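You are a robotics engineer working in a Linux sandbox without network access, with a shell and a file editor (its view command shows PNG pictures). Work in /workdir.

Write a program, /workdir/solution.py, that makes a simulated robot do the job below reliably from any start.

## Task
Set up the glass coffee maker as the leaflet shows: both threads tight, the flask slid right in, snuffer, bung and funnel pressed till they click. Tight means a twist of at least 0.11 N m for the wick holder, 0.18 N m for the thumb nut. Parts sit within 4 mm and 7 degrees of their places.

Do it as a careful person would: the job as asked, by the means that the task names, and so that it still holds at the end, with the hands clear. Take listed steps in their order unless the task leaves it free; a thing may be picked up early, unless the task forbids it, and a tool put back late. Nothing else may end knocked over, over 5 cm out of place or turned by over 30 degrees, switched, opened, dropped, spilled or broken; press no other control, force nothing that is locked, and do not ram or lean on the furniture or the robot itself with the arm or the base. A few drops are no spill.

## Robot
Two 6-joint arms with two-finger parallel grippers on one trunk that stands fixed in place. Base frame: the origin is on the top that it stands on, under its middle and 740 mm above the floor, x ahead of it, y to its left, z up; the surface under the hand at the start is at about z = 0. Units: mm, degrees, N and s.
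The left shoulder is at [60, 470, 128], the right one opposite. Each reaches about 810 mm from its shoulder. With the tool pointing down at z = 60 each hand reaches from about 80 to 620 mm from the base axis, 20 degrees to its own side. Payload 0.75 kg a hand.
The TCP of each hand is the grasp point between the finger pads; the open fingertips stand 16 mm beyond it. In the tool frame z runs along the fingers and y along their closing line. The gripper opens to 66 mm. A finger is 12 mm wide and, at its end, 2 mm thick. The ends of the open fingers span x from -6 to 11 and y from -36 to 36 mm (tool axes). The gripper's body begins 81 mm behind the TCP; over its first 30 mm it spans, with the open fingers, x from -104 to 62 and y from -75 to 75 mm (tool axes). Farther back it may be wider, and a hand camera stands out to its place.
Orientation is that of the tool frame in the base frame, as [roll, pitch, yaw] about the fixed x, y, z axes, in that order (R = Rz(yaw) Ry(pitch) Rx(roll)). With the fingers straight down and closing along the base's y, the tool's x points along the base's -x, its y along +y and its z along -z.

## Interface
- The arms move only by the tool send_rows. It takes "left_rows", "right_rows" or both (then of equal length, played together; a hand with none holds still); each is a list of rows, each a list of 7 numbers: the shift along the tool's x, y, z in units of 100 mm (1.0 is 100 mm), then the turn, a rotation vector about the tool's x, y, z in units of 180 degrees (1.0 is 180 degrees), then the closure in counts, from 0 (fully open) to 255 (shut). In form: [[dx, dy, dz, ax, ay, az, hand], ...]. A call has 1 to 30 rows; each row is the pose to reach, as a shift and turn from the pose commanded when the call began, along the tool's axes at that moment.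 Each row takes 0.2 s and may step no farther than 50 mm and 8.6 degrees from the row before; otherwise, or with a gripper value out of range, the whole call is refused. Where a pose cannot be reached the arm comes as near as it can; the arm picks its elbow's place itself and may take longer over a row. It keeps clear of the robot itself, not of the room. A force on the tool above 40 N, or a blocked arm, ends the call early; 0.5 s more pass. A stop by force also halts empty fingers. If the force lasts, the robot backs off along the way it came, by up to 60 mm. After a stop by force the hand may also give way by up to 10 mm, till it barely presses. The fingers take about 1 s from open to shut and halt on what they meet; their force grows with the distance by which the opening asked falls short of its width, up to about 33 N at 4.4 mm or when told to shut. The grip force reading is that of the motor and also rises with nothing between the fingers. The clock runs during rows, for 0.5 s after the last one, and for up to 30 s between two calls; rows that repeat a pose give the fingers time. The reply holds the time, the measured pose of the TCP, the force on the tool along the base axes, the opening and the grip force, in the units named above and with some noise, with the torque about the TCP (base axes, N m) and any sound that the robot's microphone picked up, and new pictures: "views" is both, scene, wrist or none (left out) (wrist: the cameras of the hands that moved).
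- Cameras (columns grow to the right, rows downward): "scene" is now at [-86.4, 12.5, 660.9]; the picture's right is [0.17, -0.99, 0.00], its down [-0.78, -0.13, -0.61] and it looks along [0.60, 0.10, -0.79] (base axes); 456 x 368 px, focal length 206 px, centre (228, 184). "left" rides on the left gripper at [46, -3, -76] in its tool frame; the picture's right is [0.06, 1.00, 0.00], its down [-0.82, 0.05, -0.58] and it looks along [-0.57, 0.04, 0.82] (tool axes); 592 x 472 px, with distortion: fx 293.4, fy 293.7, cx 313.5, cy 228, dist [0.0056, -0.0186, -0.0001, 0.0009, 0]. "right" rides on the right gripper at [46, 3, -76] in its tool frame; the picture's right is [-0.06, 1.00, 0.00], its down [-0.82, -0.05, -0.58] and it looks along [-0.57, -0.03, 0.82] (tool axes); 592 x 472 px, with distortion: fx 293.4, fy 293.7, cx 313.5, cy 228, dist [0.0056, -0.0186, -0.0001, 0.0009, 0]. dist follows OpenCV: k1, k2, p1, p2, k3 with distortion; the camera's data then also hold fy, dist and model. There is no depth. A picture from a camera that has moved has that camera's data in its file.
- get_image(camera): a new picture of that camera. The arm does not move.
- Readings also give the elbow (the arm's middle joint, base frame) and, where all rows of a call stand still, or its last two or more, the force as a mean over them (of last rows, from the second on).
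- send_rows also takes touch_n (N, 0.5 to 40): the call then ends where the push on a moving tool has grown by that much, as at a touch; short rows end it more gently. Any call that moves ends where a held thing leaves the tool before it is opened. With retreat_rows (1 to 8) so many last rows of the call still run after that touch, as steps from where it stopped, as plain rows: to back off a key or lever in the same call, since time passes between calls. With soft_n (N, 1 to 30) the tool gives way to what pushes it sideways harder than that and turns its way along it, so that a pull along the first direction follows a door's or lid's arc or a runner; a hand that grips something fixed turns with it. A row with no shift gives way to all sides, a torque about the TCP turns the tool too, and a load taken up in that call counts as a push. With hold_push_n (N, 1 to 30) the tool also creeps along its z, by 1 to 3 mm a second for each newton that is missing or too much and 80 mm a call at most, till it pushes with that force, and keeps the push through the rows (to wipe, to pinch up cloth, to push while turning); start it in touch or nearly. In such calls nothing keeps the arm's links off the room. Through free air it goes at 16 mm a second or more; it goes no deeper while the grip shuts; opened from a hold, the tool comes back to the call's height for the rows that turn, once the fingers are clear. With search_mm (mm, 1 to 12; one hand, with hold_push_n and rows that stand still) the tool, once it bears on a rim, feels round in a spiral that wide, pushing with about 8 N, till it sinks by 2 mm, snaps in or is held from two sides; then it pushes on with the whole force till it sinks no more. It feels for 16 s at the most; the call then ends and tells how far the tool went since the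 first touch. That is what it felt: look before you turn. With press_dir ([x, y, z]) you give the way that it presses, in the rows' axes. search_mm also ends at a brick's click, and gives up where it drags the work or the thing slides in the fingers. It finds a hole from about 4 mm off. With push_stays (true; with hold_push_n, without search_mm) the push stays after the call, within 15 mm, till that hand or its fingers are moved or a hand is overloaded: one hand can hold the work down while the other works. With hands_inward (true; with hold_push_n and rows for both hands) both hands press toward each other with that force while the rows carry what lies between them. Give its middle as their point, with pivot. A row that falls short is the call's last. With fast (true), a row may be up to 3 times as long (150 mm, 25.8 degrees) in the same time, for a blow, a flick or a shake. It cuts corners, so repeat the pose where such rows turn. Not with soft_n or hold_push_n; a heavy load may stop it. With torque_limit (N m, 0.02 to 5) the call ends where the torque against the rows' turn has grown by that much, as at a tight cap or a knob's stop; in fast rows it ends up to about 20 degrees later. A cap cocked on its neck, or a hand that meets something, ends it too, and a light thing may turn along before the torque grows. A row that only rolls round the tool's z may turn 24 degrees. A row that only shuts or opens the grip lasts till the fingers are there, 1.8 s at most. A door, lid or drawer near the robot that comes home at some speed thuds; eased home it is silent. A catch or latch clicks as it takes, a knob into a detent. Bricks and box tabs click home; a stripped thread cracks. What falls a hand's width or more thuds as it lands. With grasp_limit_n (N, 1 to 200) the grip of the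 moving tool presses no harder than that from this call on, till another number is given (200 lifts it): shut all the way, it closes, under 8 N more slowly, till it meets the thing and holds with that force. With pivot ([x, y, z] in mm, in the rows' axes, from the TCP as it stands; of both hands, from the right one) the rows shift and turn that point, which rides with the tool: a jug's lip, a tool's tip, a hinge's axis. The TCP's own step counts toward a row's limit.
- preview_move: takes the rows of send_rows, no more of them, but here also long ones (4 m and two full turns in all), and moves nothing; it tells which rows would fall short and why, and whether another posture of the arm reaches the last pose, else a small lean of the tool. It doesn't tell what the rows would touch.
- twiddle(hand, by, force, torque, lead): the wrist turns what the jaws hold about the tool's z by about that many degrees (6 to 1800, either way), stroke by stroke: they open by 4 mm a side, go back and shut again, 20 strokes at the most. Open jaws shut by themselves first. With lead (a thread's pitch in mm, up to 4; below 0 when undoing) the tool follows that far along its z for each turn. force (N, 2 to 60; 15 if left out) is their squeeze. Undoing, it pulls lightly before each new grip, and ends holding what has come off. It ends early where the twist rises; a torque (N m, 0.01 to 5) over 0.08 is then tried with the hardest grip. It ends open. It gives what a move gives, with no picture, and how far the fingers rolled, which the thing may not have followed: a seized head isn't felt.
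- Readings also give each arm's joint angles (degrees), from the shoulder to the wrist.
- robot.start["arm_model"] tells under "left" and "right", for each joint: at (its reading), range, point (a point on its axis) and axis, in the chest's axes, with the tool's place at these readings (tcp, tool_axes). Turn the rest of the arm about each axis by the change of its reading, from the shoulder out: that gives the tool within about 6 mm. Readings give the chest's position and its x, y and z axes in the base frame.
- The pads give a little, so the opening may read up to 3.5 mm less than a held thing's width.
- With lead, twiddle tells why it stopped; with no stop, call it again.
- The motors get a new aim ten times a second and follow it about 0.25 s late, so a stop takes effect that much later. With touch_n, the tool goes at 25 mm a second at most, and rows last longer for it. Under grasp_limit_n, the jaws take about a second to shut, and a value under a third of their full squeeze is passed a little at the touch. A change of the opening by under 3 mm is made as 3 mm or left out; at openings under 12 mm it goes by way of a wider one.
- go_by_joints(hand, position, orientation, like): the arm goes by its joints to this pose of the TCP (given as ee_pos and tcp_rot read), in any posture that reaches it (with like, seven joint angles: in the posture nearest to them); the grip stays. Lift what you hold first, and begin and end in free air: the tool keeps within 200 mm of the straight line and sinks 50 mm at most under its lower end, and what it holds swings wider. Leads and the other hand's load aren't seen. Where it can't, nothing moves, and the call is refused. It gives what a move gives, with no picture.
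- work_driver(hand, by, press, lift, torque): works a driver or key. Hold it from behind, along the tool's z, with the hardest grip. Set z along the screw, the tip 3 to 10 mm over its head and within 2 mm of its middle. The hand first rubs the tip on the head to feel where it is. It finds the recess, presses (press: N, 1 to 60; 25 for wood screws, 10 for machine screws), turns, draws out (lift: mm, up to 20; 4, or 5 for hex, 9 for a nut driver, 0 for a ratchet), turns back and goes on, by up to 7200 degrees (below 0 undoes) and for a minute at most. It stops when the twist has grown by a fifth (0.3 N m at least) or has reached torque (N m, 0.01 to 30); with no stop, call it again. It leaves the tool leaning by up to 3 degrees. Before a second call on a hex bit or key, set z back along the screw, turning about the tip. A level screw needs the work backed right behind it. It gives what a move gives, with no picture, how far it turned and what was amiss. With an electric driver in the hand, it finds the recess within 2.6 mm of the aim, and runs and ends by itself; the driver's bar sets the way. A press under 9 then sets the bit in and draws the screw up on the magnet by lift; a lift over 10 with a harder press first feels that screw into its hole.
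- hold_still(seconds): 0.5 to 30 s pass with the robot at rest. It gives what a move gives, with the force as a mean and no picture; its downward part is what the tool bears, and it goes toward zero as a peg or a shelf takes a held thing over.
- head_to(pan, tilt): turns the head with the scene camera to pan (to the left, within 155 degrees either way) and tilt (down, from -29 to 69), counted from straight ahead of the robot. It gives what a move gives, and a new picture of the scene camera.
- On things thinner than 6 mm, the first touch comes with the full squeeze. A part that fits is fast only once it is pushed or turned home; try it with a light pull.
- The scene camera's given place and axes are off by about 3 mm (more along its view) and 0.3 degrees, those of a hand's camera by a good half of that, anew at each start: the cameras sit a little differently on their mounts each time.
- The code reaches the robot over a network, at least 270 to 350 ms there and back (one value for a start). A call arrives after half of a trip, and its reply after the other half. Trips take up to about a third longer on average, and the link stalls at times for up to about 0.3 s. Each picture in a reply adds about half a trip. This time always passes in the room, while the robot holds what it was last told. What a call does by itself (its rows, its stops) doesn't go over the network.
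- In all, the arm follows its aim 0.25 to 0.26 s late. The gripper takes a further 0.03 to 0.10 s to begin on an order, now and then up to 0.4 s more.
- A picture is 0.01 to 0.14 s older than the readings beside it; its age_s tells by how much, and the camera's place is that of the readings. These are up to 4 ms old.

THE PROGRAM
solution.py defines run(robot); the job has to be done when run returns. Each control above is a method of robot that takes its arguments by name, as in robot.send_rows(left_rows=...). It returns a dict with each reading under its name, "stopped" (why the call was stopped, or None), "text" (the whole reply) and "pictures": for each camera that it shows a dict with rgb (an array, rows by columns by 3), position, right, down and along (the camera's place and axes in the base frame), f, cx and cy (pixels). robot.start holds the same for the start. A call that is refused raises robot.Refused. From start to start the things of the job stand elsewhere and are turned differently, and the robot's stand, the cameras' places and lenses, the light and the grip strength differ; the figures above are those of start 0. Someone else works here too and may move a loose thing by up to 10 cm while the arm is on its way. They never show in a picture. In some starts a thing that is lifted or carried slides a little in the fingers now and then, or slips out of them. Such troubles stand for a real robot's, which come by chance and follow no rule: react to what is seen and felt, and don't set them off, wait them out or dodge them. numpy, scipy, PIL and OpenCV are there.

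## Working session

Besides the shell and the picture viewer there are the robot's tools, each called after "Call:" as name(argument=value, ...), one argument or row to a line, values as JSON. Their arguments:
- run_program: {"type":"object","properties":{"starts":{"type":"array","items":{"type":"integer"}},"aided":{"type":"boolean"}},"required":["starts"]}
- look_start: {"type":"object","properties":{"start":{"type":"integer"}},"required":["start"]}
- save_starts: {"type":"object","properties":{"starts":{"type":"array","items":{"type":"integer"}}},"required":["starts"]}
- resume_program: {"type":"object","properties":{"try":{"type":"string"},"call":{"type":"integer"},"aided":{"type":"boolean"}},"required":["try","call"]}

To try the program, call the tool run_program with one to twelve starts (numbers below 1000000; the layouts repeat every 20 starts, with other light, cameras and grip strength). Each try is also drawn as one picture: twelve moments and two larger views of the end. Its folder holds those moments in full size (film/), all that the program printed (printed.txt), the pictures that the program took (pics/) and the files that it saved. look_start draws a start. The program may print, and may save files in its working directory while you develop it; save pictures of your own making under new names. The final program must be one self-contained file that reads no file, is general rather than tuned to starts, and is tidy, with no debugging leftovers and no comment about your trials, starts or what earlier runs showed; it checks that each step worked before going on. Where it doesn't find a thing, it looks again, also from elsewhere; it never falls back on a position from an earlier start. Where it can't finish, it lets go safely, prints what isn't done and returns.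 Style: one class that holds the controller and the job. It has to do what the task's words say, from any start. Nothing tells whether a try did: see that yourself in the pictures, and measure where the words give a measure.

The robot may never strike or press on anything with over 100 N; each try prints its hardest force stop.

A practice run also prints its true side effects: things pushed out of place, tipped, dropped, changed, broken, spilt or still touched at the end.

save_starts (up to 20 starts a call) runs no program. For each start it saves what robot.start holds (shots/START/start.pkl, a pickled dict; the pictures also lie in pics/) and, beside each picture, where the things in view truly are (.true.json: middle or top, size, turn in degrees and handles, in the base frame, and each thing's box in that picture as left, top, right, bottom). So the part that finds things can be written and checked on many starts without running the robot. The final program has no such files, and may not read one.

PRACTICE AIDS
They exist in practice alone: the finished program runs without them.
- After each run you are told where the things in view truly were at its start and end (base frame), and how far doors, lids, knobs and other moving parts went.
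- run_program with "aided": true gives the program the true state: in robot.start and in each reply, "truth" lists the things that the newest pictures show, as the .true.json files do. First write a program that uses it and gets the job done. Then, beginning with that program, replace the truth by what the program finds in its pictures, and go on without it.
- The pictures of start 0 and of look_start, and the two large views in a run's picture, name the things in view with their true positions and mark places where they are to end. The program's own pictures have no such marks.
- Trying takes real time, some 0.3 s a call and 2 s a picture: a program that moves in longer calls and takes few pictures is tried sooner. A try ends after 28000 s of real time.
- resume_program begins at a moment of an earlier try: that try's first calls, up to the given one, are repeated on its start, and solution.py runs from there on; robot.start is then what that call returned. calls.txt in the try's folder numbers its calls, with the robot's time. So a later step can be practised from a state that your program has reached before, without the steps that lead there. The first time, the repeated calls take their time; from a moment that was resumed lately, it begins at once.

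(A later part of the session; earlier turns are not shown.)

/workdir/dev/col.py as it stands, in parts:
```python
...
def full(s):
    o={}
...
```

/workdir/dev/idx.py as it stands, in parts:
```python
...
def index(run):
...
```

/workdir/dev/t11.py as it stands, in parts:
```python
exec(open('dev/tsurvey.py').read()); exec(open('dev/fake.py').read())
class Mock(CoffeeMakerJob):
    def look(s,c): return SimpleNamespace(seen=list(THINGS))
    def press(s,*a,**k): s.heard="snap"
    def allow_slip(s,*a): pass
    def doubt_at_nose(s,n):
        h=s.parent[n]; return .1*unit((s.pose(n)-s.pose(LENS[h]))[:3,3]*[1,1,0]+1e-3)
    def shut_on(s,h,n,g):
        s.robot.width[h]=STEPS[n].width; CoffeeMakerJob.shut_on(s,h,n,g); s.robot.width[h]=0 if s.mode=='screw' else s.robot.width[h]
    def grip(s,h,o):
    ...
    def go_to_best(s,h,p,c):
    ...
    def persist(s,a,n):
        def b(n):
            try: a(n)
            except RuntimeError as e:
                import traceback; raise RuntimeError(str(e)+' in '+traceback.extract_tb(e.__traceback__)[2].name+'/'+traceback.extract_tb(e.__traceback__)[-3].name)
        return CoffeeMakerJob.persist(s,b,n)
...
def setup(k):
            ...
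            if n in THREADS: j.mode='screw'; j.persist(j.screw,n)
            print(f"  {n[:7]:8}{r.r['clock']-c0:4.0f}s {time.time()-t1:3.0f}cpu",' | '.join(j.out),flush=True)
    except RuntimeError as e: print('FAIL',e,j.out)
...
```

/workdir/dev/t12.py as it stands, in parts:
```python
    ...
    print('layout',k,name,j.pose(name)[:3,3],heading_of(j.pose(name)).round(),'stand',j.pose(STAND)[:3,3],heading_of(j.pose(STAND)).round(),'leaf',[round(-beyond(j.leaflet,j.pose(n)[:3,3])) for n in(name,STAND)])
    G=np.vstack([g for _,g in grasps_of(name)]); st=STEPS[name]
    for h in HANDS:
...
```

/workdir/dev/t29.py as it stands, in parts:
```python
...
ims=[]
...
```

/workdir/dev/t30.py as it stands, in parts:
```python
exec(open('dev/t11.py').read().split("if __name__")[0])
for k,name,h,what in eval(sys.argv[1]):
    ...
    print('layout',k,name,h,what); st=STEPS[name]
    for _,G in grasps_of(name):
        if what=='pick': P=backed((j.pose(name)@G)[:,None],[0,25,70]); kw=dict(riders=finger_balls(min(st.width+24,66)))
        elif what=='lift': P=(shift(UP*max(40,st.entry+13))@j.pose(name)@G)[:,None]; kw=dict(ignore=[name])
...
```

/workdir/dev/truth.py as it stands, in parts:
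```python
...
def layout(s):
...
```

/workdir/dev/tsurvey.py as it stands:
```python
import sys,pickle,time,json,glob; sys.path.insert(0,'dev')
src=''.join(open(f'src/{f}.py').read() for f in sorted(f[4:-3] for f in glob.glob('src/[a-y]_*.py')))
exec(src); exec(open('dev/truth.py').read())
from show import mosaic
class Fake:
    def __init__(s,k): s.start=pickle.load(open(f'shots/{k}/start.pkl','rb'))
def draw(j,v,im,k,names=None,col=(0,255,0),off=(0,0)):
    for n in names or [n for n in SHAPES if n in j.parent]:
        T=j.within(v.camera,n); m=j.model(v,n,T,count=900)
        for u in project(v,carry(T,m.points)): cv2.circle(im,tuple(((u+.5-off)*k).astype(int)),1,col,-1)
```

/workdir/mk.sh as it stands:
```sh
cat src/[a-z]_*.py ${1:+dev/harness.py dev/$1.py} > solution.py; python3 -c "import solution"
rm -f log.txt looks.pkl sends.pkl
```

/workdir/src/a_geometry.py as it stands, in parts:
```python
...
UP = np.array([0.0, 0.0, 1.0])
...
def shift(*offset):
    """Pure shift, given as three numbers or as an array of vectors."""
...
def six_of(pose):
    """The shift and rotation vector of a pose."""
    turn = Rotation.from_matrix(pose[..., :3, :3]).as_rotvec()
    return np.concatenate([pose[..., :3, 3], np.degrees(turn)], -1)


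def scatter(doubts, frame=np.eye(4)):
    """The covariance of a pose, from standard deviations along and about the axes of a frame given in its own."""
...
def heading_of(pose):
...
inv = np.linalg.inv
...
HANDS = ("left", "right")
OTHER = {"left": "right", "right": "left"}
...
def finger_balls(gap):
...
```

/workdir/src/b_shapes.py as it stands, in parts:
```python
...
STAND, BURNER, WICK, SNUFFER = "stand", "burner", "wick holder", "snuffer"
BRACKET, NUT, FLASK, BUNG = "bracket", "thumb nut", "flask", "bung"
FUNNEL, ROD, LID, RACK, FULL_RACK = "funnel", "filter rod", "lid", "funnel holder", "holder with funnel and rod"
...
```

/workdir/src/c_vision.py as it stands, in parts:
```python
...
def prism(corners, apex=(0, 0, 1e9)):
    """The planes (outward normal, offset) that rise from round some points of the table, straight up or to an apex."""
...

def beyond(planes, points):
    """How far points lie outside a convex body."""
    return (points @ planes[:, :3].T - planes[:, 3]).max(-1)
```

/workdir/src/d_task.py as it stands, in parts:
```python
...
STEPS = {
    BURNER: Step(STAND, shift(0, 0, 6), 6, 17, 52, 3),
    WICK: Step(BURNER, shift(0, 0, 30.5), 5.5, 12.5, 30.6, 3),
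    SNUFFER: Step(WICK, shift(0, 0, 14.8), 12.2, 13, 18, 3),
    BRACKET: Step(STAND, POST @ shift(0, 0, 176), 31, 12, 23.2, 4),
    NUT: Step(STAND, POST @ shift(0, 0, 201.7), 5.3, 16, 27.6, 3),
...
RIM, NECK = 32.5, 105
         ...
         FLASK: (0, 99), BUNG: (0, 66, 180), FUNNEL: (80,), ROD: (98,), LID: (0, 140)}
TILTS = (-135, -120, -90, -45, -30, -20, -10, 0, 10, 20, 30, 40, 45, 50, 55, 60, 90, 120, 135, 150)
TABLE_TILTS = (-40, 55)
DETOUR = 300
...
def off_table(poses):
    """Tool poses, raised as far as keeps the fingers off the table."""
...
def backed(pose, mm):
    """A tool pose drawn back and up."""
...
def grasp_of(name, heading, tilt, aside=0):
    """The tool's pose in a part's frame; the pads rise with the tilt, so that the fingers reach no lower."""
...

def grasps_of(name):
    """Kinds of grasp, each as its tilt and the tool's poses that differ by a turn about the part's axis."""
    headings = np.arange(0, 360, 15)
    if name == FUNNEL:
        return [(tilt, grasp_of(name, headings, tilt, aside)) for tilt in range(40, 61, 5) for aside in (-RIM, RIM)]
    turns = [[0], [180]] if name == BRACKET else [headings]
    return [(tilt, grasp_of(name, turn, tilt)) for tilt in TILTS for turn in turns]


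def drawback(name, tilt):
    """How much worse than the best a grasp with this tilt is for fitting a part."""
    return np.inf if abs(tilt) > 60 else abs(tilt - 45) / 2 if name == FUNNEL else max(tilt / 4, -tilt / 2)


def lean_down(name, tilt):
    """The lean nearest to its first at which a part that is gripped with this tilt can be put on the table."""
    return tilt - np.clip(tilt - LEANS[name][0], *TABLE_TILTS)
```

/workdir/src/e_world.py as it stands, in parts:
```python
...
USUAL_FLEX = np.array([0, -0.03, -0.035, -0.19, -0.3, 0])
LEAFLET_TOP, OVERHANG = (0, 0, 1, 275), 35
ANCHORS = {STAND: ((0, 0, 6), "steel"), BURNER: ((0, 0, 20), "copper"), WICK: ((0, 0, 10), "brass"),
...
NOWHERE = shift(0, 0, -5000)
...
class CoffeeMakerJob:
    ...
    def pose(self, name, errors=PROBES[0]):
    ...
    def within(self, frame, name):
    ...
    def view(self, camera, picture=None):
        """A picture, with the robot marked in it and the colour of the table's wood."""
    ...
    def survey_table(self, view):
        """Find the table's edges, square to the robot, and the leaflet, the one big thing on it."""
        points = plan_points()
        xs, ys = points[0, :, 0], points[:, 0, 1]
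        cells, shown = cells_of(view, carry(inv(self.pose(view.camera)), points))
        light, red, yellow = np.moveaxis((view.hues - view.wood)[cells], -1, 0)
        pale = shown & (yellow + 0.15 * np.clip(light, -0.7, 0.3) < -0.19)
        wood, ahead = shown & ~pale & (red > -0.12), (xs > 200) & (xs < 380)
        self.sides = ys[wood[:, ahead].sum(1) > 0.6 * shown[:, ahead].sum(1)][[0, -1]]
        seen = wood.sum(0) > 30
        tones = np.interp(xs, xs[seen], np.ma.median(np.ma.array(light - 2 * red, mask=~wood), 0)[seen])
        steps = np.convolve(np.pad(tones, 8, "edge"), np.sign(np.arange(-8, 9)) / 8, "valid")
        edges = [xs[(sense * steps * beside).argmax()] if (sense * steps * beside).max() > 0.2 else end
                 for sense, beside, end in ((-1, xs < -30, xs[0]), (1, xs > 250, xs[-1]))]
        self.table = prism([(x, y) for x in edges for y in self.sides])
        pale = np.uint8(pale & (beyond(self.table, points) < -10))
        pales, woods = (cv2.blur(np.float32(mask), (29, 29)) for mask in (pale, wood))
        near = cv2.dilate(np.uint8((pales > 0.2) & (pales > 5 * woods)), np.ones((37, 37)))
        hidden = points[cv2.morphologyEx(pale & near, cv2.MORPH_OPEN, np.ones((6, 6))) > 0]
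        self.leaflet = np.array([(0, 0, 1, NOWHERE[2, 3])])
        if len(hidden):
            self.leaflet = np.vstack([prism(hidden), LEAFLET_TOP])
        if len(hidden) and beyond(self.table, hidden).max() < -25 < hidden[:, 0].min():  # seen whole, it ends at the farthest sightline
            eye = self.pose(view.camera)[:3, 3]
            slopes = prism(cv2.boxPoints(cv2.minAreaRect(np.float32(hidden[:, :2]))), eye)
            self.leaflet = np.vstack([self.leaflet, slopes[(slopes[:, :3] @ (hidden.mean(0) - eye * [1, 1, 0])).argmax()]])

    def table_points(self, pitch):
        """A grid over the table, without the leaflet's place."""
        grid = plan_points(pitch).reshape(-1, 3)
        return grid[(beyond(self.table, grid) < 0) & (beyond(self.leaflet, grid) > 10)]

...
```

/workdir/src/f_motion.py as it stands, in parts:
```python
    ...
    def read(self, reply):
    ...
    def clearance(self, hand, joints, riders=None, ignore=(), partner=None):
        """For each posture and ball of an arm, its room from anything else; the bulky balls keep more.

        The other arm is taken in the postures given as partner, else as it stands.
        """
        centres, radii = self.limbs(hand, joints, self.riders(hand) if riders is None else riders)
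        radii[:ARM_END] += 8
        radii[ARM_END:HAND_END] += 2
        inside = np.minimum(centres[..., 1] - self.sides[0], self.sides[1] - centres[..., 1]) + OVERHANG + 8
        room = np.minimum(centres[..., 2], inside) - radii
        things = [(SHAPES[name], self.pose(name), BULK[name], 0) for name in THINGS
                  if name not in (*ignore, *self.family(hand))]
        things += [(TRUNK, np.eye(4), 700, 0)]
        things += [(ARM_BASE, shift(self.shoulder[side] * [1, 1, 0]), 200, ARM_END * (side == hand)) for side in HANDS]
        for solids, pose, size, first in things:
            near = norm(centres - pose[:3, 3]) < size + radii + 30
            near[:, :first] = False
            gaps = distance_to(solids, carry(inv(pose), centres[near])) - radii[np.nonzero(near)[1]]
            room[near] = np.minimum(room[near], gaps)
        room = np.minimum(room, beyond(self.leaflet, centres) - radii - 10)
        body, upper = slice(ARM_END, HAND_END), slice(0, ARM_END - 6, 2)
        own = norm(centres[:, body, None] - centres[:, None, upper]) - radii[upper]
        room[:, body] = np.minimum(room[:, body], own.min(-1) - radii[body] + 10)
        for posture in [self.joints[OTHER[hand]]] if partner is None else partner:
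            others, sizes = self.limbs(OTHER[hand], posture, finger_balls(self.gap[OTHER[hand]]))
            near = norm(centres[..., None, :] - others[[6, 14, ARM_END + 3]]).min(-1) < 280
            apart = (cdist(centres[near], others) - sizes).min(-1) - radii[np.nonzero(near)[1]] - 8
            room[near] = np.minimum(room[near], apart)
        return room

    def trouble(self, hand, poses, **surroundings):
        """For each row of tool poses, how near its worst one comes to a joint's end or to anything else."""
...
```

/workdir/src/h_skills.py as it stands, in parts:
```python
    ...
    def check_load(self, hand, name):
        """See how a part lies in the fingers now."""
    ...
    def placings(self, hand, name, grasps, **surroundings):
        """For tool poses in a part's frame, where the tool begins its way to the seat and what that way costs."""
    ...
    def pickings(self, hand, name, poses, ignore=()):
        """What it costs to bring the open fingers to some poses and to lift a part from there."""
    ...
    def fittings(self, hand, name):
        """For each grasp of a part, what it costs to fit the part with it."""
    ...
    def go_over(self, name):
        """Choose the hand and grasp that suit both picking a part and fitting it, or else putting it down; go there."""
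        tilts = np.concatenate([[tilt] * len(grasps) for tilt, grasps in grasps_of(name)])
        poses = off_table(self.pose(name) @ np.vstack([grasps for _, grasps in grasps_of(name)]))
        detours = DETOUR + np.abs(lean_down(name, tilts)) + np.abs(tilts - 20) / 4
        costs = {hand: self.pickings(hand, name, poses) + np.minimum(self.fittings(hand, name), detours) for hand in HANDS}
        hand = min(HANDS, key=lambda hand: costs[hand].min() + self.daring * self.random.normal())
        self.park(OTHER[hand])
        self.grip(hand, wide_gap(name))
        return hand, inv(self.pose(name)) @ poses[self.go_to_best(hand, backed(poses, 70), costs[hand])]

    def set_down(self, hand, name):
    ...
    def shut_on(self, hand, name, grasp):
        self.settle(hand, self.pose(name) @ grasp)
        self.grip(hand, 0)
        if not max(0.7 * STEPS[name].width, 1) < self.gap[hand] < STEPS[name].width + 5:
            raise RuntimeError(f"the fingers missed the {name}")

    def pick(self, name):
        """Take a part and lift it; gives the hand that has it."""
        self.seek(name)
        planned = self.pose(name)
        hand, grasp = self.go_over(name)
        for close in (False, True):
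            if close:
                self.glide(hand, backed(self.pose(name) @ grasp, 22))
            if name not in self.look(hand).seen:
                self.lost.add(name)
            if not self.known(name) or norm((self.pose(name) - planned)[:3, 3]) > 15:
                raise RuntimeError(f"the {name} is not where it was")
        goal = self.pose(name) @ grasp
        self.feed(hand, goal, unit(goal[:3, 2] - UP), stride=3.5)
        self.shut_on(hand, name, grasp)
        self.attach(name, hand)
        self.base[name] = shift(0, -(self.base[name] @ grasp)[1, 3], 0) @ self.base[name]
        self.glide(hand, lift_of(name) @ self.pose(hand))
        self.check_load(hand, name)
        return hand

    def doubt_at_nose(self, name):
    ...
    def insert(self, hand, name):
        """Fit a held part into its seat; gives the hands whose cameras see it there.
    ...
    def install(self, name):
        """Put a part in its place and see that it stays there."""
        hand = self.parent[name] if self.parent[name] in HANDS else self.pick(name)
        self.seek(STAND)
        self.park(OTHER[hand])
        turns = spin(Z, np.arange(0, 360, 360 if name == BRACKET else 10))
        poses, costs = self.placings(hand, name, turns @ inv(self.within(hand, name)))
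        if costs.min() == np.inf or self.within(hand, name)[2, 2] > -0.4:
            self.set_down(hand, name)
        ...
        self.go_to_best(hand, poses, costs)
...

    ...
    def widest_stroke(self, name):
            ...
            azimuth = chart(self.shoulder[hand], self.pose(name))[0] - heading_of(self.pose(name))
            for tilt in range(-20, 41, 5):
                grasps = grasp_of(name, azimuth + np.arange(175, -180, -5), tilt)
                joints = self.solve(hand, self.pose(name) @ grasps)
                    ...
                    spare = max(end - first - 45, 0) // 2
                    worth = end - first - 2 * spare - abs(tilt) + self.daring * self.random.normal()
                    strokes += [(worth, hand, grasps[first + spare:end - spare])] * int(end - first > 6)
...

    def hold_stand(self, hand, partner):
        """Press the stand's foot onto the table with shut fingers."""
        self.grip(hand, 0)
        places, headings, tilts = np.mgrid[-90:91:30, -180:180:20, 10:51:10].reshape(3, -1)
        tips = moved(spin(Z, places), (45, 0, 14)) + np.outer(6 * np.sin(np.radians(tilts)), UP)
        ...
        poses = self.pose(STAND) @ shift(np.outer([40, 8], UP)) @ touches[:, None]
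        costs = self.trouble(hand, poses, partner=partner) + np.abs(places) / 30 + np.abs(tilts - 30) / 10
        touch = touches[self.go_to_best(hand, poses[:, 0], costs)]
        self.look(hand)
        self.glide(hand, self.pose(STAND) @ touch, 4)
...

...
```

```bash
cd /workdir; cat > /tmp/e.py <<'E'
import sys; sys.path.insert(0,'dev'); from ed import sub
sub('dev/t11.py',"""raise RuntimeError(str(e)+' in '+traceback.extract_tb(e.__traceback__)[2].name+'/'+traceback.extract_tb(e.__traceback__)[-3].name)""","""raise RuntimeError(str(e)+' in '+'/'.join(f.name for f in traceback.extract_tb(e.__traceback__)[2:]))""")
sub('dev/t30.py','''    for _,G in grasps_of(name):
''','''    for t,G in grasps_of(name):
        if abs(t)>60: continue
''')
E
python3 /tmp/e.py; (python3 dev/t11.py 0 4 10 15 16 > /tmp/a.txt 2>&1 &); python3 dev/t11.py 7 13 17 > /tmp/b.txt 2>&1; python3 dev/t30.py "[(2,BRACKET,'right','pick'),(2,BRACKET,'left','pick')]"; sleep 100; cut -c1-200 /tmp/a.txt /tmp/b.txt | uniq -c
```

```text
layout 2 bracket right pick
  t-45 hd23 jr30 cl-0.7 pose0 ball52 [  88. -358.   15.] [ 79.  10. 137.  -8.  77.  -6.]
  t-45 hd-154 jr-8 cl-87.6 pose0 ball23 [ 114. -446.  111.] [-24. -28. 178.  46.  63.  31.]
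  t-30 hd24 jr26 cl-0.7 pose0 ball52 [  88. -358.   12.] [ 77.  -2. 144.  -7.  67.  -9.]
  t-30 hd-155 jr-5 cl-82.3 pose1 ball30 [ 103. -491.   88.] [ 12. -56. 171.  33.  63.  86.]
  t-20 hd24 jr20 cl-6.6 pose0 ball19 [ 113. -363.  113.] [ 75. -11. 150.  -6.  61. -12.]
  t-20 hd-155 jr-0 cl-81.3 pose0 ball29 [ 107. -460.  109.] [ 43. -45. 170.  22.  43. 118.]
  t-10 hd24 jr15 cl-21.7 pose0 ball19 [ 113. -380.  108.] [ 72. -20. 155.  -4.  54. -17.]
  t-10 hd-155 jr5 cl-78.7 pose0 ball30 [ 103. -459.  107.] [ 58. -37. 165.   8.  44. 142.]
  t0 hd24 jr10 cl-54.7 pose2 ball8 [ -17. -648.  357.] [ 67. -40. 151.   0.  69. -24.]
  t0 hd-156 jr10 cl-76.0 pose0 ball30 [ 102. -441.  124.] [ 67. -28. 160.  -0.  48. 156.]
  t10 hd25 jr5 cl-69.5 pose2 ball8 [ -69. -662.  319.] [ 56. -51. 156.   6.  67. -37.]
  t10 hd-156 jr7 cl-55.6 pose0 ball30 [ 102. -420.  139.] [ 72. -20. 155.  -4.  54. 163.]
  t20 hd25 jr-0 cl-57.3 pose1 ball19 [ 114. -428.  104.] [ 41. -52. 167.  19.  54. -60.]
  t20 hd-156 jr2 cl-35.6 pose0 ball30 [ 102. -397.  150.] [ 75. -11. 150.  -6.  61. 168.]
  t30 hd25 jr-5 cl-70.6 pose0 ball23 [ 114. -417.  133.] [ 18. -48. 175.  38.  51. -97.]
  t30 hd-156 jr-1 cl-17.4 pose0 ball30 [ 101. -372.  157.] [ 77.  -2. 144.  -7.  67. 171.]
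  t40 hd25 jr-8 cl-83.3 pose0 ball23 [ 114. -437.  120.] [ -12.  -39.  178.   46.   61. -133.]
  t40 hd-156 jr-3 cl1.1 pose0 ball60 [  88. -356.   12.] [ 79.   6. 140.  -8.  74. 173.]
  t45 hd26 jr-8 cl-87.6 pose0 ball23 [ 114. -446.  111.] [ -24.  -28.  178.   46.   63. -149.]
  t45 hd-157 jr-4 cl1.2 pose0 ball60 [  88. -356.   12.] [ 79.  10. 137.  -8.  77. 174.]
  t50 hd26 jr-8 cl-90.9 pose1 ball23 [ 115. -464.  123.] [ -40.  -28.  175.   37.   74. -155.]
  t50 hd-157 jr-4 cl1.0 pose0 ball60 [  88. -356.   13.] [ 80.  14. 135.  -9.  81. 174.]
  t55 hd26 jr-7 cl-92.1 pose1 ball23 [ 115. -472.  112.] [ -46.  -16.  175.   36.   71. -165.]
  t55 hd-157 jr-5 cl1.0 pose0 ball60 [  88. -356.   13.] [ 80.  18. 133.  -9.  84. 175.]
  t60 hd26 jr-7 cl-92.7 pose0 ball23 [ 115. -468.   82.] [-46.   8. 176.  45.  57. 177.]
  t60 hd-157 jr-5 cl-1.4 pose0 ball19 [ 111. -248.   16.] [ 81.  22. 131.  -9.  87. 175.]
layout 2 bracket left pick
  t-45 hd177 jr-10 cl-54.2 pose1 ball9 [ 83. 166. 153.] [ -86.   74.   11.   -3.   50. -176.]
  t-45 hd-3 jr-18 cl-51.3 pose2 ball9 [ 77. 166. 156.] [-87.  73.  11.   2. 140.   3.]
  t-30 hd177 jr-8 cl-54.5 pose0 ball9 [ 82. 166. 156.] [ -86.   74.   11.   -2.   65. -177.]
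  t-30 hd-3 jr-9 cl-52.3 pose2 ball9 [ 78. 167. 170.] [-87.  71.  11.   1. 128.   3.]
  t-20 hd177 jr-7 cl-52.3 pose0 ball9 [ 81. 166. 161.] [ -86.   73.   11.   -1.   76. -177.]
  t-20 hd-3 jr-8 cl-53.7 pose1 ball9 [ 78. 166. 164.] [-87.  72.  11.   1. 117.   3.]
  t-10 hd177 jr-7 cl-52.0 pose0 ball9 [ 80. 167. 163.] [ -86.   72.   11.   -0.   87. -177.]
  t-10 hd-3 jr-7 cl-54.5 pose0 ball9 [ 79. 166. 160.] [-86.  73.  11.   0. 106.   3.]
  t0 hd177 jr-7 cl-52.7 pose0 ball9 [ 80. 166. 162.] [ -86.   72.   11.    0.   96. -177.]
  t0 hd-3 jr-6 cl-52.7 pose0 ball9 [ 80. 166. 162.] [-86.  72.  11.  -0.  96.   3.]
  t10 hd177 jr-7 cl-54.5 pose0 ball9 [ 79. 166. 160.] [ -86.   73.   11.    0.  106. -177.]
  t10 hd-3 jr-6 cl-52.0 pose0 ball9 [ 80. 167. 163.] [-86.  72.  11.  -0.  87.   3.]
  t20 hd177 jr-8 cl-53.7 pose1 ball9 [ 78. 166. 164.] [ -87.   72.   11.    1.  117. -177.]
  t20 hd-3 jr-7 cl-52.3 pose0 ball9 [ 81. 166. 161.] [-86.  73.  11.  -1.  76.   3.]
  t30 hd177 jr-9 cl-52.3 pose2 ball9 [ 78. 167. 170.] [ -87.   71.   11.    1.  128. -177.]
  t30 hd-3 jr-8 cl-54.5 pose0 ball9 [ 82. 166. 156.] [-86.  74.  11.  -2.  65.   3.]
  t40 hd177 jr-14 cl-54.0 pose2 ball9 [ 77. 166. 161.] [ -87.   73.   11.    2.  136. -177.]
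  t40 hd-3 jr-9 cl-52.3 pose1 ball9 [ 83. 166. 158.] [-86.  73.  11.  -3.  56.   4.]
  t45 hd177 jr-18 cl-51.3 pose2 ball9 [ 77. 166. 156.] [ -87.   73.   11.    2.  140. -177.]
  t45 hd-3 jr-10 cl-54.2 pose1 ball9 [ 83. 166. 153.] [-86.  74.  11.  -3.  50.   4.]
  t50 hd177 jr-22 cl-49.0 pose0 ball9 [ 77. 164. 134.] [ -87.   78.   11.    3.  141. -176.]
  t50 hd-3 jr-11 cl-50.2 pose1 ball9 [ 83. 165. 147.] [-86.  75.  11.  -4.  44.   5.]
  t55 hd177 jr-26 cl-53.6 pose0 ball9 [ 77. 164. 129.] [ -87.   78.   11.    3.  145. -176.]
  t55 hd-3 jr-12 cl-52.8 pose0 ball9 [ 83. 165. 130.] [-86.  78.  11.  -5.  36.   6.]
  t60 hd177 jr-30 cl-55.3 pose0 ball9 [ 77. 164. 125.] [ -87.   79.   11.    4.  149. -176.]
  t60 hd-3 jr-14 cl-56.7 pose0 ball9 [ 84. 165. 123.] [-86.  80.  11.  -6.  29.   7.]
      1 == layout 0
      1 burner: the burner has been put down for another grasp in 
      1   burner   103s   4cpu go_o r t20 c317 | set_ r t20 c58 | DOWN [350. -50.] lean 0 | go_o l t20 c48 | inst l t20 c26 | peer r t45 c27 d240 el26
      1 wick holder: the wick holder has been put down for another grasp in 
      1   wick ho  359s   6cpu go_o r t50 c329 | set_ r t50 c50 | DOWN [350.   0.] lean 0 | go_o l t20 c29 | inst l t20 c9 | peer r t45 c23 d240 el26 | span35 | scre l t0 c0
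      1 snuffer: the snuffer has been put down for another grasp in 
      1   snuffer  113s   4cpu go_o r t20 c314 | set_ r t20 c54 | DOWN [350. -50.] lean 0 | go_o l t-10 c41 | inst l t-10 c19 | peer r t55 c33 d188 el16
      1   bracket   72s   2cpu go_o r t40 c43 | inst r t40 c13 | peer l t55 c12 d187 el16 | peer l t55 c8 d150 el16
      5 thumb nut: no clear way for the right arm in hold_stand/go_to_best/go_to_best
      1   thumb n  430s   7cpu go_o r t30 c22 | inst r t30 c5 | peer l t55 c7 d150 el16 | span70 | span90 | span90 | span70 | span90 | span75 | hold l t50 c27 | scre r t35 c0
      1   flask     83s   1cpu go_o l t20 c38 | inst l t20 c14 | peer r t55 c19 d187 el16
      8 bung: no clear way for the left arm in pick/go_over/go_to_best/go_to_best
      1 FAIL gave up on the bung []
      1 total 1160 633 27
      1 == layout 4
      1 burner: the burner has been put down for another grasp in 
      1   burner   110s   3cpu go_o r t20 c317 | set_ r t20 c64 | DOWN [500.   0.] lean 0 | go_o l t30 c52 | inst l t30 c27 | peer r t55 c20 d187 el16
      1   wick ho  176s   3cpu go_o l t55 c59 | inst l t55 c21 | peer r t35 c28 d240 el36 | span125 | scre l t-10 c0
      1   snuffer   75s   2cpu go_o r t55 c65 | inst r t55 c32 | peer l t35 c20 d187 el36
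      1   bracket   64s   2cpu go_o r t30 c38 | inst r t30 c13 | peer l t55 c13 d187 el16 | peer l t55 c11 d187 el16
      1   thumb n  393s   5cpu go_o r t30 c19 | inst r t30 c2 | peer l t55 c7 d150 el16 | span95 | hold r t50 c51 | scre l t20 c0
      1   flask     84s   2cpu go_o l t10 c36 | inst l t10 c17 | peer r t45 c20 d187 el26
      1   bung      55s   1cpu go_o l t30 c29 | inst l t30 c15 | peer r t45 c14 d187 el26
      1   funnel    86s   2cpu go_o l t50 c22 | inst l t50 c1 | peer r t55 c5 d150 el16 | peer r t55 c3 d150 el16
      1   filter    82s   2cpu go_o l t50 c26 | inst l t50 c7 | peer r t55 c5 d150 el16
      1   lid       55s   2cpu go_o l t40 c18 | inst l t40 c1 | peer r t55 c7 d150 el16
      1 total 1180 586 23
      1 == layout 10
      2 burner: no clear way for the right arm in go_to_best/go_to_best
      1   burner    45s   9cpu go_o r t30 c51 | inst r t30 c28
      1   wick ho  339s   4cpu go_o r t50 c59 | inst r t50 c14 | peer l t35 c26 d240 el36 | span30 | scre r t30 c0
      1 snuffer: no clear way for the right arm in go_to_best/go_to_best
      1   snuffer   67s   6cpu go_o r t30 c41 | inst r t30 c40 | peer l t55 c45 d240 el16
      1   bracket   69s   2cpu go_o r t45 c47 | inst r t45 c16 | peer l t45 c24 d188 el26 | peer l t55 c18 d150 el16
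      1   thumb n  407s   5cpu go_o r t30 c19 | inst r t30 c3 | peer l t55 c9 d150 el16 | span80 | hold l t50 c65 | scre r t25 c0
      1   flask     86s   2cpu go_o l t40 c50 | inst l t40 c23 | peer r t55 c13 d187 el16
      1   bung      58s   2cpu go_o l t60 c91 | inst l t61 c21 | peer r t55 c12 d150 el16
      1   funnel    88s   1cpu go_o l t55 c38 | inst l t56 c9 | peer r t55 c5 d150 el16 | peer r t55 c2 d150 el16
      1   filter    83s   1cpu go_o l t55 c30 | inst l t56 c10 | peer r t55 c5 d150 el16
      1   lid       57s   1cpu go_o l t50 c21 | inst l t51 c1 | peer r t55 c7 d150 el16
      1 total 1299 713 32
      1 == layout 15
      1   burner    59s   1cpu go_o r t-10 c46 | inst r t-10 c24 | peer l t55 c46 d240 el16
      1   wick ho  345s   4cpu go_o r t10 c27 | inst r t10 c9 | peer l t65 c15 d150 el6 | span30 | scre l t0 c0
      1   snuffer   73s   3cpu go_o r t-10 c34 | inst r t-10 c16 | peer l t65 c41 d187 el6
      1   bracket   72s   1cpu go_o r t-20 c75 | inst r t-20 c12 | peer l t75 c31 d187 el-4 | peer l t75 c28 d187 el-4
      1   thumb n  306s   4cpu go_o r t0 c12 | inst r t0 c2 | peer l t75 c21 d150 el-4 | span220 | hold l t50 c11 | scre r t0 c0
      1   flask     87s   2cpu go_o r t10 c35 | inst r t10 c16 | peer l t55 c25 d240 el16
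      1   bung      60s   2cpu go_o r t-0 c22 | inst r t-0 c16 | peer l t75 c12 d150 el-4
      1   funnel   102s   2cpu go_o l t50 c31 | inst l t50 c10 | peer r t55 c6 d150 el16 | peer r t55 c4 d150 el16
      1   filter    86s   3cpu go_o l t50 c29 | inst l t51 c10 | peer r t55 c9 d150 el16
      1   lid       62s   2cpu go_o l t40 c19 | inst l t41 c1 | peer r t55 c11 d150 el16
      1 total 1252 643 24
      1 == layout 16
      1   burner    63s   2cpu go_o r t-10 c45 | inst r t-10 c24 | peer l t55 c15 d187 el16
      1   wick ho  182s   5cpu go_o r t10 c27 | inst r t10 c9 | peer l t45 c23 d188 el26 | span140 | scre r t-10 c0
      1   snuffer   66s   3cpu go_o r t-10 c34 | inst r t-10 c16 | peer l t65 c11 d150 el6
      1   bracket   71s   2cpu go_o r t-0 c33 | inst r t-0 c13 | peer l t75 c23 d150 el-4 | peer l t75 c22 d150 el-4
      1   thumb n  321s   6cpu go_o r t0 c12 | inst r t0 c2 | peer l t75 c18 d150 el-4 | span220 | hold l t50 c10 | scre r t0 c0
      1   flask     81s   2cpu go_o l t10 c36 | inst l t10 c17 | peer r t45 c18 d188 el26
      1   bung      56s   3cpu go_o l t10 c23 | inst l t10 c15 | peer r t55 c14 d187 el16
      1   funnel    89s   2cpu go_o l t45 c22 | inst l t45 c5 | peer r t55 c7 d150 el16 | peer r t55 c3 d150 el16
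      1   filter    89s   2cpu go_o l t45 c30 | inst l t45 c6 | peer r t55 c6 d150 el16
      1   lid       59s   2cpu go_o l t30 c17 | inst l t30 c2 | peer r t55 c8 d150 el16
      1 total 1079 514 30
      1 == layout 7
      1   burner    65s   3cpu go_o r t-10 c46 | inst r t-10 c24 | peer l t55 c16 d150 el16
      1   wick ho  347s   3cpu go_o l t10 c27 | inst l t10 c9 | peer r t55 c13 d187 el16 | span30 | scre l t-0 c0
      1   snuffer   73s   2cpu go_o r t-10 c34 | inst r t-10 c16 | peer l t65 c12 d150 el6
      1 bracket: the bracket has been put down for another grasp in 
      1   bracket  126s   3cpu go_o r t-30 c353 | set_ r t-30 c55 | DOWN [ 300. -150.] lean 0 | go_o r t-10 c34 | inst r t-10 c13 | peer l t45 c25 d187 el26 | peer l t75 c14 d150 el-4
      1   thumb n  330s   4cpu go_o r t0 c12 | inst r t0 c2 | peer l t75 c12 d150 el-4 | span220 | hold r t50 c13 | scre l t-0 c0
      1   flask     95s   2cpu go_o l t0 c38 | inst l t-0 c21 | peer r t65 c18 d150 el6
      1   bung      62s   2cpu go_o l t-0 c22 | inst l t-0 c16 | peer r t75 c13 d150 el-4
      1   funnel    95s   2cpu go_o l t40 c18 | inst l t40 c3 | peer r t55 c7 d150 el16 | peer r t55 c4 d150 el16
      1   filter    89s   2cpu go_o l t40 c21 | inst l t40 c4 | peer r t55 c14 d150 el16
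      1   lid       66s   1cpu go_o l t20 c13 | inst l t20 c1 | peer r t65 c21 d150 el6
      1 total 1348 684 23
      1 == layout 13
      1   burner    53s   2cpu go_o r t-10 c46 | inst r t-10 c25 | peer l t35 c34 d240 el36
      1   wick ho  179s   3cpu go_o r t10 c27 | inst r t10 c9 | peer l t35 c30 d240 el36 | span140 | scre r t-10 c0
      1   snuffer   62s   3cpu go_o r t-10 c34 | inst r t-10 c16 | peer l t45 c25 d188 el26
      1   bracket   74s   2cpu go_o r t10 c33 | inst r t10 c12 | peer l t55 c22 d187 el16 | peer l t55 c19 d187 el16
      1   thumb n  325s   5cpu go_o r t-30 c39 | inst r t-30 c2 | peer l t55 c5 d150 el16 | span220 | hold r t50 c10 | scre l t-0 c0
      1   flask     89s   2cpu go_o l t10 c35 | inst l t10 c16 | peer r t45 c26 d187 el26
      1   bung      61s   2cpu go_o l t-0 c22 | inst l t0 c16 | peer r t75 c18 d150 el-4
      1   funnel    90s   2cpu go_o l t40 c17 | inst l t40 c1 | peer r t55 c9 d150 el16 | peer r t55 c5 d150 el16
      1   filter    86s   2cpu go_o l t40 c25 | inst l t40 c4 | peer r t55 c13 d150 el16
      1   lid       56s   2cpu go_o l t20 c13 | inst l t21 c1 | peer r t55 c18 d150 el16
      1 total 1075 506 25
      1 == layout 17
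      1   burner    66s   3cpu go_o l t-10 c45 | inst l t-10 c24 | peer r t45 c17 d187 el26
      1   wick ho  179s   4cpu go_o l t10 c27 | inst l t10 c9 | peer r t45 c16 d187 el26 | span140 | scre l t-10 c0
      1   snuffer   65s   2cpu go_o l t-10 c34 | inst l t-10 c16 | peer r t45 c17 d187 el26
      1   bracket   67s   2cpu go_o l t-0 c34 | inst l t0 c14 | peer r t55 c27 d187 el16 | peer r t55 c25 d187 el16
      1   thumb n  305s   4cpu go_o l t20 c18 | inst l t20 c2 | peer r t45 c16 d187 el26 | span220 | hold r t50 c9 | scre l t0 c0
      1   flask     90s   1cpu go_o r t10 c35 | inst r t10 c16 | peer l t45 c26 d188 el25
      1   bung      63s   2cpu go_o r t10 c23 | inst r t10 c15 | peer l t65 c14 d150 el6
      1   funnel    92s   2cpu go_o r t45 c18 | inst r t45 c2 | peer l t55 c9 d150 el16 | peer l t55 c7 d150 el16
      1   filter    86s   2cpu go_o r t40 c21 | inst r t40 c4 | peer l t55 c7 d150 el16
      1   lid       60s   2cpu go_o r t30 c17 | inst r t30 c1 | peer l t55 c8 d150 el16
      1 total 1075 503 24
```

```bash
cd /workdir; python3 dev/t29.py 0 10; grep -h -A12 '"leaflet"' shots/0/pics/*scene*.true.json | tr -d ' \n' | cut -c1-400; python3 - <<'E'
exec(open('dev/t11.py').read().split("if __name__")[0])
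for k in (0,4,10,20,24,30,40,44,50,17,37):
    r,j=setup(k); L=layout(k)['leaflet']; P=j.leaflet
    # section across the leaflet through its middle and along it
    ax=L[:3,1]*np.sign(L[0,1]); al=L[:3,0]; t=np.arange(-400,400,2.)
    out=[]
    for z in (0,100,200,260):
        i=t[beyond(P,L[:3,3]+np.outer(t,ax)+UP*z)<0]; out.append(f"z{z}:{i.min(initial=999):.0f}..{i.max(initial=-999):.0f}")
    i=t[beyond(P,L[:3,3]+np.outer(t,al)+UP*5)<0]
    print(k,L[:2,3],heading_of(L).round(),*out,'along',i.min(),i.max())
E
```

```text
{"time_s":0.0,"things":[{"name":"coffeemakerstand","centre":[453.0,55.0,104.0],"size":[154.0,124.0,207.0],"yaw":81.0,"tilt":0,"foot_top_z":[0.0,207.0],"box":[221,142,262,189]},{"name":"spiritburner","centre":[502.0,-86.0,18.0],"size":[52.0,52.0,36.0],"yaw":71.0,"tilt":0,"foot_top_z":[0.0,36.0],"box":[268,165,282,178]},{"name":"flaskbracket","centre":[481.0,-243.0,10.0],"size":[116.0,56.0,20.0],"ya
0 [174. -92.] 92.0 z0:-90..104 z100:-90..50 z200:-90..-4 z260:-90..-38 along -212.0 220.0
4 [194.  19.] 87.0 z0:-90..104 z100:-90..46 z200:-90..-12 z260:-90..-46 along -204.0 216.0
10 [198. 154.] 92.0 z0:-90..110 z100:-90..50 z200:-90..-10 z260:-90..-46 along -204.0 220.0
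20 [174. -92.] 92.0 z0:-94..100 z100:-94..48 z200:-94..-4 z260:-94..-36 along -230.0 232.0
24 [194.  19.] 87.0 z0:-90..102 z100:-90..44 z200:-90..-14 z260:-90..-48 along -202.0 218.0
30 [198. 154.] 92.0 z0:-86..108 z100:-86..50 z200:-86..-8 z260:-86..-42 along -206.0 218.0
40 [174. -92.] 92.0 z0:-90..108 z100:-90..52 z200:-90..-4 z260:-90..-36 along -210.0 224.0
44 [194.  19.] 87.0 z0:-88..104 z100:-88..50 z200:-88..-6 z260:-88..-40 along -204.0 218.0
50 [198. 154.] 92.0 z0:-84..114 z100:-84..54 z200:-84..-6 z260:-84..-44 along -204.0 214.0
17 [499.  55.] -98.0 z0:-94..292 z100:-94..292 z200:-94..292 z260:-94..292 along -256.0 212.0
37 [499.  55.] -98.0 z0:-88..292 z100:-88..292 z200:-88..292 z260:-88..292 along -242.0 208.0
```

View /workdir/pics/a.png

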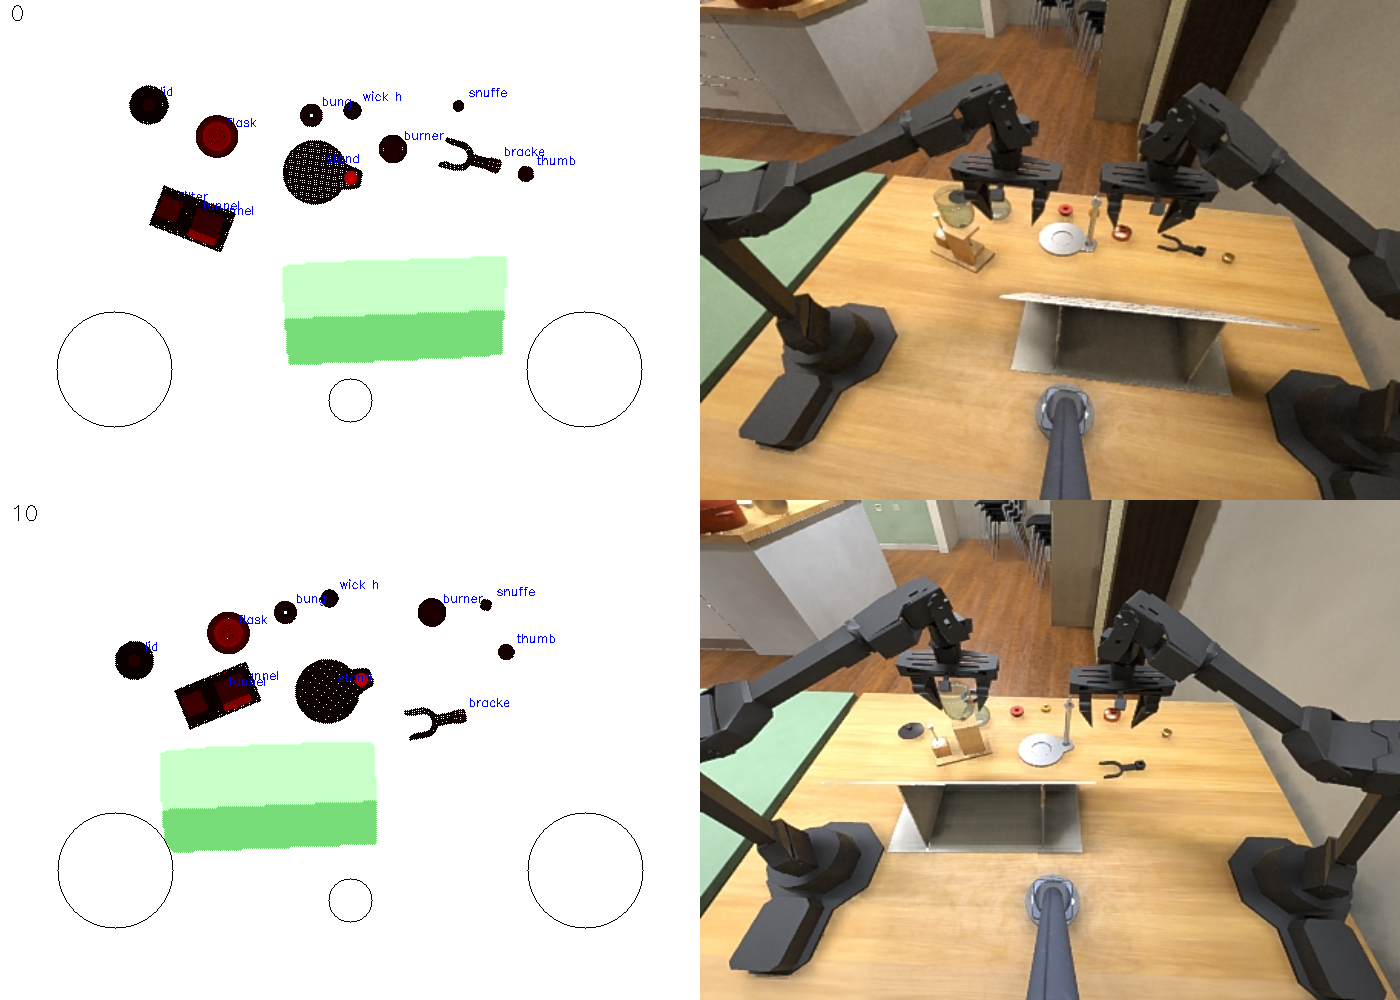

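```bash
cd /workdir; cat > /tmp/e.py <<'E'
import sys; sys.path.insert(0,'dev'); from ed import sub
s=open('src/e_world.py').read()
a,b=s.index("        self.leaflet = np.array([(0, 0, 1, NOWHERE[2, 3])])"),s.index("    def table_points")
s=s[:a]+'''        self.leaflet = np.array([(0, 0, 1, NOWHERE[2, 3])])
        if len(hidden):
            self.leaflet = np.vstack([prism(hidden) + [0, 0, 0, 10], LEAFLET_TOP])
        if len(hidden) and beyond(self.table, hidden).max() < -25 < hidden[:, 0].min():
            self.leaflet = np.vstack([self.leaflet, roof(hidden, self.pose(view.camera)[:3, 3], LEAFLET_TOP[3])])

'''+s[b:]
open('src/e_world.py','w').write(s)
sub('e_world','LEAFLET_TOP, OVERHANG = (0, 0, 1, 275), 35','LEAFLET_TOP, OVERHANG = (0, 0, 1, 280), 35')
sub('c_vision','''def beyond(''','''def roof(hidden, eye, height):
    """The two slopes of a ridged thing that hides these points of the table, all of it, from an eye."""
    corners, middle = cv2.boxPoints(cv2.minAreaRect(np.float32(hidden[:, :2]))), hidden.mean(0) + height * UP
    sightlines = prism(corners, eye)
    far = (sightlines[:, :2] @ (middle - eye)[:2]).argmax()
    level = sightlines[far, :3] * [1, 1, 0]
    ridge = middle - level * beyond(sightlines[[far]], middle) / (level @ level)
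    return prism(corners, ridge)[[far, far - 2]] + [(0, 0, 0, 0), (0, 0, 0, 25)]


def beyond(''')
sub('f_motion','beyond(self.leaflet, centres) - radii - 10)','beyond(self.leaflet, centres) - radii)')
s=open('src/d_task.py').read()
a,b=s.index('def grasps_of'),s.index('def lean_down')
s=s[:a]+'''def grasps_of(name):
    """Kinds of grasp: the tilt, the drawback for fitting, and the tool's poses that differ by a turn about the part."""
    headings = np.arange(0, 360, 15)
    if name == FUNNEL:
        return [Kind(tilt, abs(tilt - 45) / 2, grasp_of(name, headings, tilt, aside))
                for tilt in range(40, 61, 5) for aside in (-RIM, RIM)]
    kinds = [Kind(tilt, max(tilt / 4, -tilt / 2) if abs(tilt) <= 60 else np.inf, grasp_of(name, turn, tilt))
             for tilt in TILTS for turn in ([[0], [180]] if name == BRACKET else [headings])]
    return kinds + [Kind(tilt, np.inf, BRACKET_NECK @ poses) for tilt, _, poses in kinds if name == BRACKET]


'''+s[b:]
open('src/d_task.py','w').write(s)
sub('d_task','TILTS = (-135','Kind = namedtuple("Kind", "tilt drawback poses")\nBRACKET_NECK = shift(29, 0, -1.5)\nTILTS = (-135')
sub('h_skills','''        return np.concatenate([
            np.full(len(grasps), drawback(name, tilt) + self.placings(hand, name, grasps, partner=[])[1].min())
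            for tilt, grasps in grasps_of(name)])
''','''        return np.concatenate([
            np.full(len(poses), drawback + (drawback < np.inf and self.placings(hand, name, poses, partner=[])[1].min()))
            for _, drawback, poses in grasps_of(name)])
''')
sub('h_skills','''        tilts = np.concatenate([[tilt] * len(grasps) for tilt, grasps in grasps_of(name)])
        poses = off_table(self.pose(name) @ np.vstack([grasps for _, grasps in grasps_of(name)]))
        detours = DETOUR + np.abs(lean_down(name, tilts)) + np.abs(tilts - 20) / 4
        costs = {hand: self.pickings(hand, name, poses) + np.minimum(self.fittings(hand, name), detours) for hand in HANDS}
''','''        tilts = np.concatenate([[kind.tilt] * len(kind.poses) for kind in grasps_of(name)])
        poses = off_table(self.pose(name) @ np.vstack([kind.poses for kind in grasps_of(name)]))
        detours = DETOUR + np.abs(lean_down(name, tilts)) + np.abs(tilts - 20) / 4
        onward = {hand: np.minimum(self.fittings(hand, name), detours) for hand in HANDS}
        costs = {hand: self.pickings(hand, name, poses) + onward[hand] for hand in HANDS}
''')
sub('h_skills','''        return hand, inv(self.pose(name)) @ poses[self.go_to_best(hand, backed(poses, 70), costs[hand])]
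''','''        best = self.go_to_best(hand, backed(poses, 70), costs[hand])
        return hand, inv(self.pose(name)) @ poses[best], onward[hand][best] < DETOUR
''')
sub('h_skills','np.vstack([grasps for _, grasps in grasps_of(name)])','np.vstack([kind.poses for kind in grasps_of(name)])')
sub('h_skills','''"""Take a part and lift it; gives the hand that has it."""''','''"""Take a part and lift it; true if the grasp is one to fit it with."""''')
sub('h_skills','hand, grasp = self.go_over(name)','hand, grasp, fit = self.go_over(name)')
sub('h_skills','''        self.check_load(hand, name)
        return hand
''','''        self.check_load(hand, name)
        return fit
''')
sub('h_skills','''        hand = self.parent[name] if self.parent[name] in HANDS else self.pick(name)
''','''        well_held = self.daring < 9 if self.parent[name] in HANDS else self.pick(name)
        hand = self.parent[name]
''')
sub('h_skills','if costs.min() == np.inf or self.within(hand, name)[2, 2] > -0.4:','if not well_held or costs.min() == np.inf:')
sub('h_skills','max(0.7 * STEPS[name].width, 1)','max(0.6 * STEPS[name].width, 1)')
sub('h_skills','''    def hold_stand(self, hand, partner):
        """Press the stand's foot onto the table with shut fingers."""
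        self.grip(hand, 0)
''','''    def footholds(self, hand, partner):
        """Poses in the stand's frame in which shut fingers touch its foot, and their costs."""
''')
sub('h_skills','''        costs = self.trouble(hand, poses, partner=partner) + np.abs(places) / 30 + np.abs(tilts - 30) / 10
        touch = touches[self.go_to_best(hand, poses[:, 0], costs)]
''','''        costs = self.trouble(hand, poses, riders=finger_balls(0), partner=partner)
        return touches, costs + np.abs(places) / 30 + np.abs(tilts - 30) / 10

    def hold_stand(self, hand, partner):
        """Press the stand's foot onto the table."""
        self.grip(hand, 0)
        touches, costs = self.footholds(hand, partner)
        touch = touches[self.go_to_best(hand, self.pose(STAND) @ shift(40 * UP) @ touches, costs)]
''')
sub('h_skills','''            for tilt in range(-20, 41, 5):
''','''            handicap = self.footholds(OTHER[hand], [])[1].min() / 5 if name == NUT else 0
            for tilt in range(-20, 41, 5):
''')
sub('h_skills','- abs(tilt) + self.daring','- abs(tilt) - handicap + self.daring')
sub('dev/t30.py','for t,G in','for t,_,G in')
sub('dev/t12.py','for _,g in','for _,_,g in')
sub('dev/t11.py',"""print(f"  {n[:7]:8}{r.r['clock']-c0:4.0f}s {time.time()-t1:3.0f}cpu",' | '.join(j.out),flush=True)""","""(os.environ.get('V') or any(int(c)>55 for c in re.findall(r' c(\\d+)',' '.join(j.out))) or any(int(c)<60 for c in re.findall(r'span(\\d+)',' '.join(j.out))) or not any(o.startswith('peer') for o in j.out)) and print(f"  {n[:7]:8}{r.r['clock']-c0:4.0f}s {time.time()-t1:3.0f}cpu",' | '.join(j.out),flush=True)""")
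sub('dev/t11.py',"class Mock","import os,re\nclass Mock")
E
python3 /tmp/e.py; sh mk.sh; (python3 dev/t11.py 0 4 10 15 16 3 5 6 8 9 > /tmp/a.txt 2>&1 &); python3 dev/t11.py 2 7 13 17 1 11 12 14 18 19 > /tmp/b.txt 2>&1; sleep 30; cut -c1-200 /tmp/a.txt /tmp/b.txt | uniq -c
```

```text
      1 == layout 0
      1 burner: the burner has been put down for another grasp in 
      1   burner   102s   5cpu go_o r t20 c317 | set_ r t20 c58 | DOWN [350.  -0.] lean 0 | go_o l t20 c48 | inst l t20 c27 | peer r t45 c28 d240 el26
      1 wick holder: the wick holder has been put down for another grasp in 
      1   wick ho  304s   8cpu go_o r t45 c327 | set_ r t45 c50 | DOWN [350.   0.] lean 0 | go_o l t10 c29 | inst l t10 c13 | peer r t45 c18 d187 el26 | span55 | scre l t-5 c0
      1 snuffer: the snuffer has been put down for another grasp in 
      1   snuffer  115s   4cpu go_o r t20 c314 | set_ r t20 c54 | DOWN [350. -50.] lean 0 | go_o l t20 c36 | inst l t20 c17 | peer r t35 c27 d240 el36
      1   thumb n  486s   5cpu go_o r t30 c21 | inst r t30 c5 | peer l t55 c7 d150 el16 | span55 | hold l t50 c10 | scre r t30 c0
      8 bung: no clear way for the left arm in pick/go_over/go_to_best/go_to_best
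      1 FAIL gave up on the bung []
      1 total 1162 640 27
      1 == layout 4
      1 burner: the burner has been put down for another grasp in 
      1   burner   106s   4cpu go_o r t20 c317 | set_ r t20 c64 | DOWN [500.   0.] lean 0 | go_o l t30 c52 | inst l t30 c27 | peer r t55 c22 d187 el16
      1   snuffer   72s   2cpu go_o r t55 c65 | inst r t55 c32 | peer l t35 c18 d187 el36
      1 total 1156 570 24
      1 == layout 10
      2 burner: no clear way for the right arm in go_to_best/go_to_best
      1   burner    57s   9cpu go_o r t30 c51 | inst r t30 c28 | peer l t15 c90 d240 el56
      1 wick holder: no clear way for the right arm in go_to_best/go_to_best
      1   wick ho  339s   7cpu go_o r t50 c58 | inst r t50 c12 | peer l t35 c26 d240 el36 | span30 | scre r t30 c0
      1   bung      56s   1cpu go_o l t60 c87 | inst l t61 c21 | peer r t55 c12 d150 el16
      1 total 1309 716 30
      1 == layout 15
      1   wick ho  345s   4cpu go_o r t10 c27 | inst r t10 c9 | peer l t65 c15 d150 el6 | span30 | scre l t0 c0
      1   bracket   71s   1cpu go_o r t-20 c75 | inst r t-20 c12 | peer l t75 c31 d187 el-4 | peer l t75 c28 d187 el-4
      1 total 1247 641 22
      1 == layout 16
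      1 total 1072 509 18
      1 == layout 3
      1 total 1069 495 19
      1 == layout 5
      1 total 1088 507 24
      1 == layout 6
      1 total 1093 518 18
      1 == layout 8
      1 flask: no clear way for the right arm in park/go_to_best/go_to_best
      1 total 1139 537 20
      1 == layout 9
      1 total 1050 493 22
      1 == layout 2
      1 bracket: the bracket has been put down for another grasp in 
      1   bracket  115s   5cpu go_o r t-20 c329 | set_ r t-20 c55 | DOWN [ 350. -150.] lean 0 | go_o r t30 c38 | inst r t30 c12 | peer l t45 c29 d187 el26 | peer l t55 c18 d150 el16
      1 total 1092 519 30
      1 == layout 7
      1   wick ho  347s   5cpu go_o l t10 c27 | inst l t10 c9 | peer r t55 c13 d187 el16 | span30 | scre l t-0 c0
      1 bracket: the bracket has been put down for another grasp in 
      1   bracket  135s   5cpu go_o r t30 c333 | set_ r t30 c55 | DOWN [ 300. -150.] lean 0 | go_o r t20 c35 | inst r t20 c12 | peer l t75 c14 d150 el-4 | peer l t55 c15 d187 el16
      1 total 1333 679 29
      1 == layout 13
      1 total 1066 502 22
      1 == layout 17
      1 total 1074 502 26
      1 == layout 1
      1 total 1100 519 17
      1 == layout 11
      1 total 1049 497 17
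      1 == layout 12
      1 total 1055 495 23
      1 == layout 14
      1   wick ho  243s   4cpu go_o r t10 c27 | inst r t10 c9 | peer l t55 c12 d188 el16 | span55 | scre l t-5 c0
      1 total 1103 537 19
      1 == layout 18
      1 total 1084 504 16
      1 == layout 19
      1 total 1056 497 21
```

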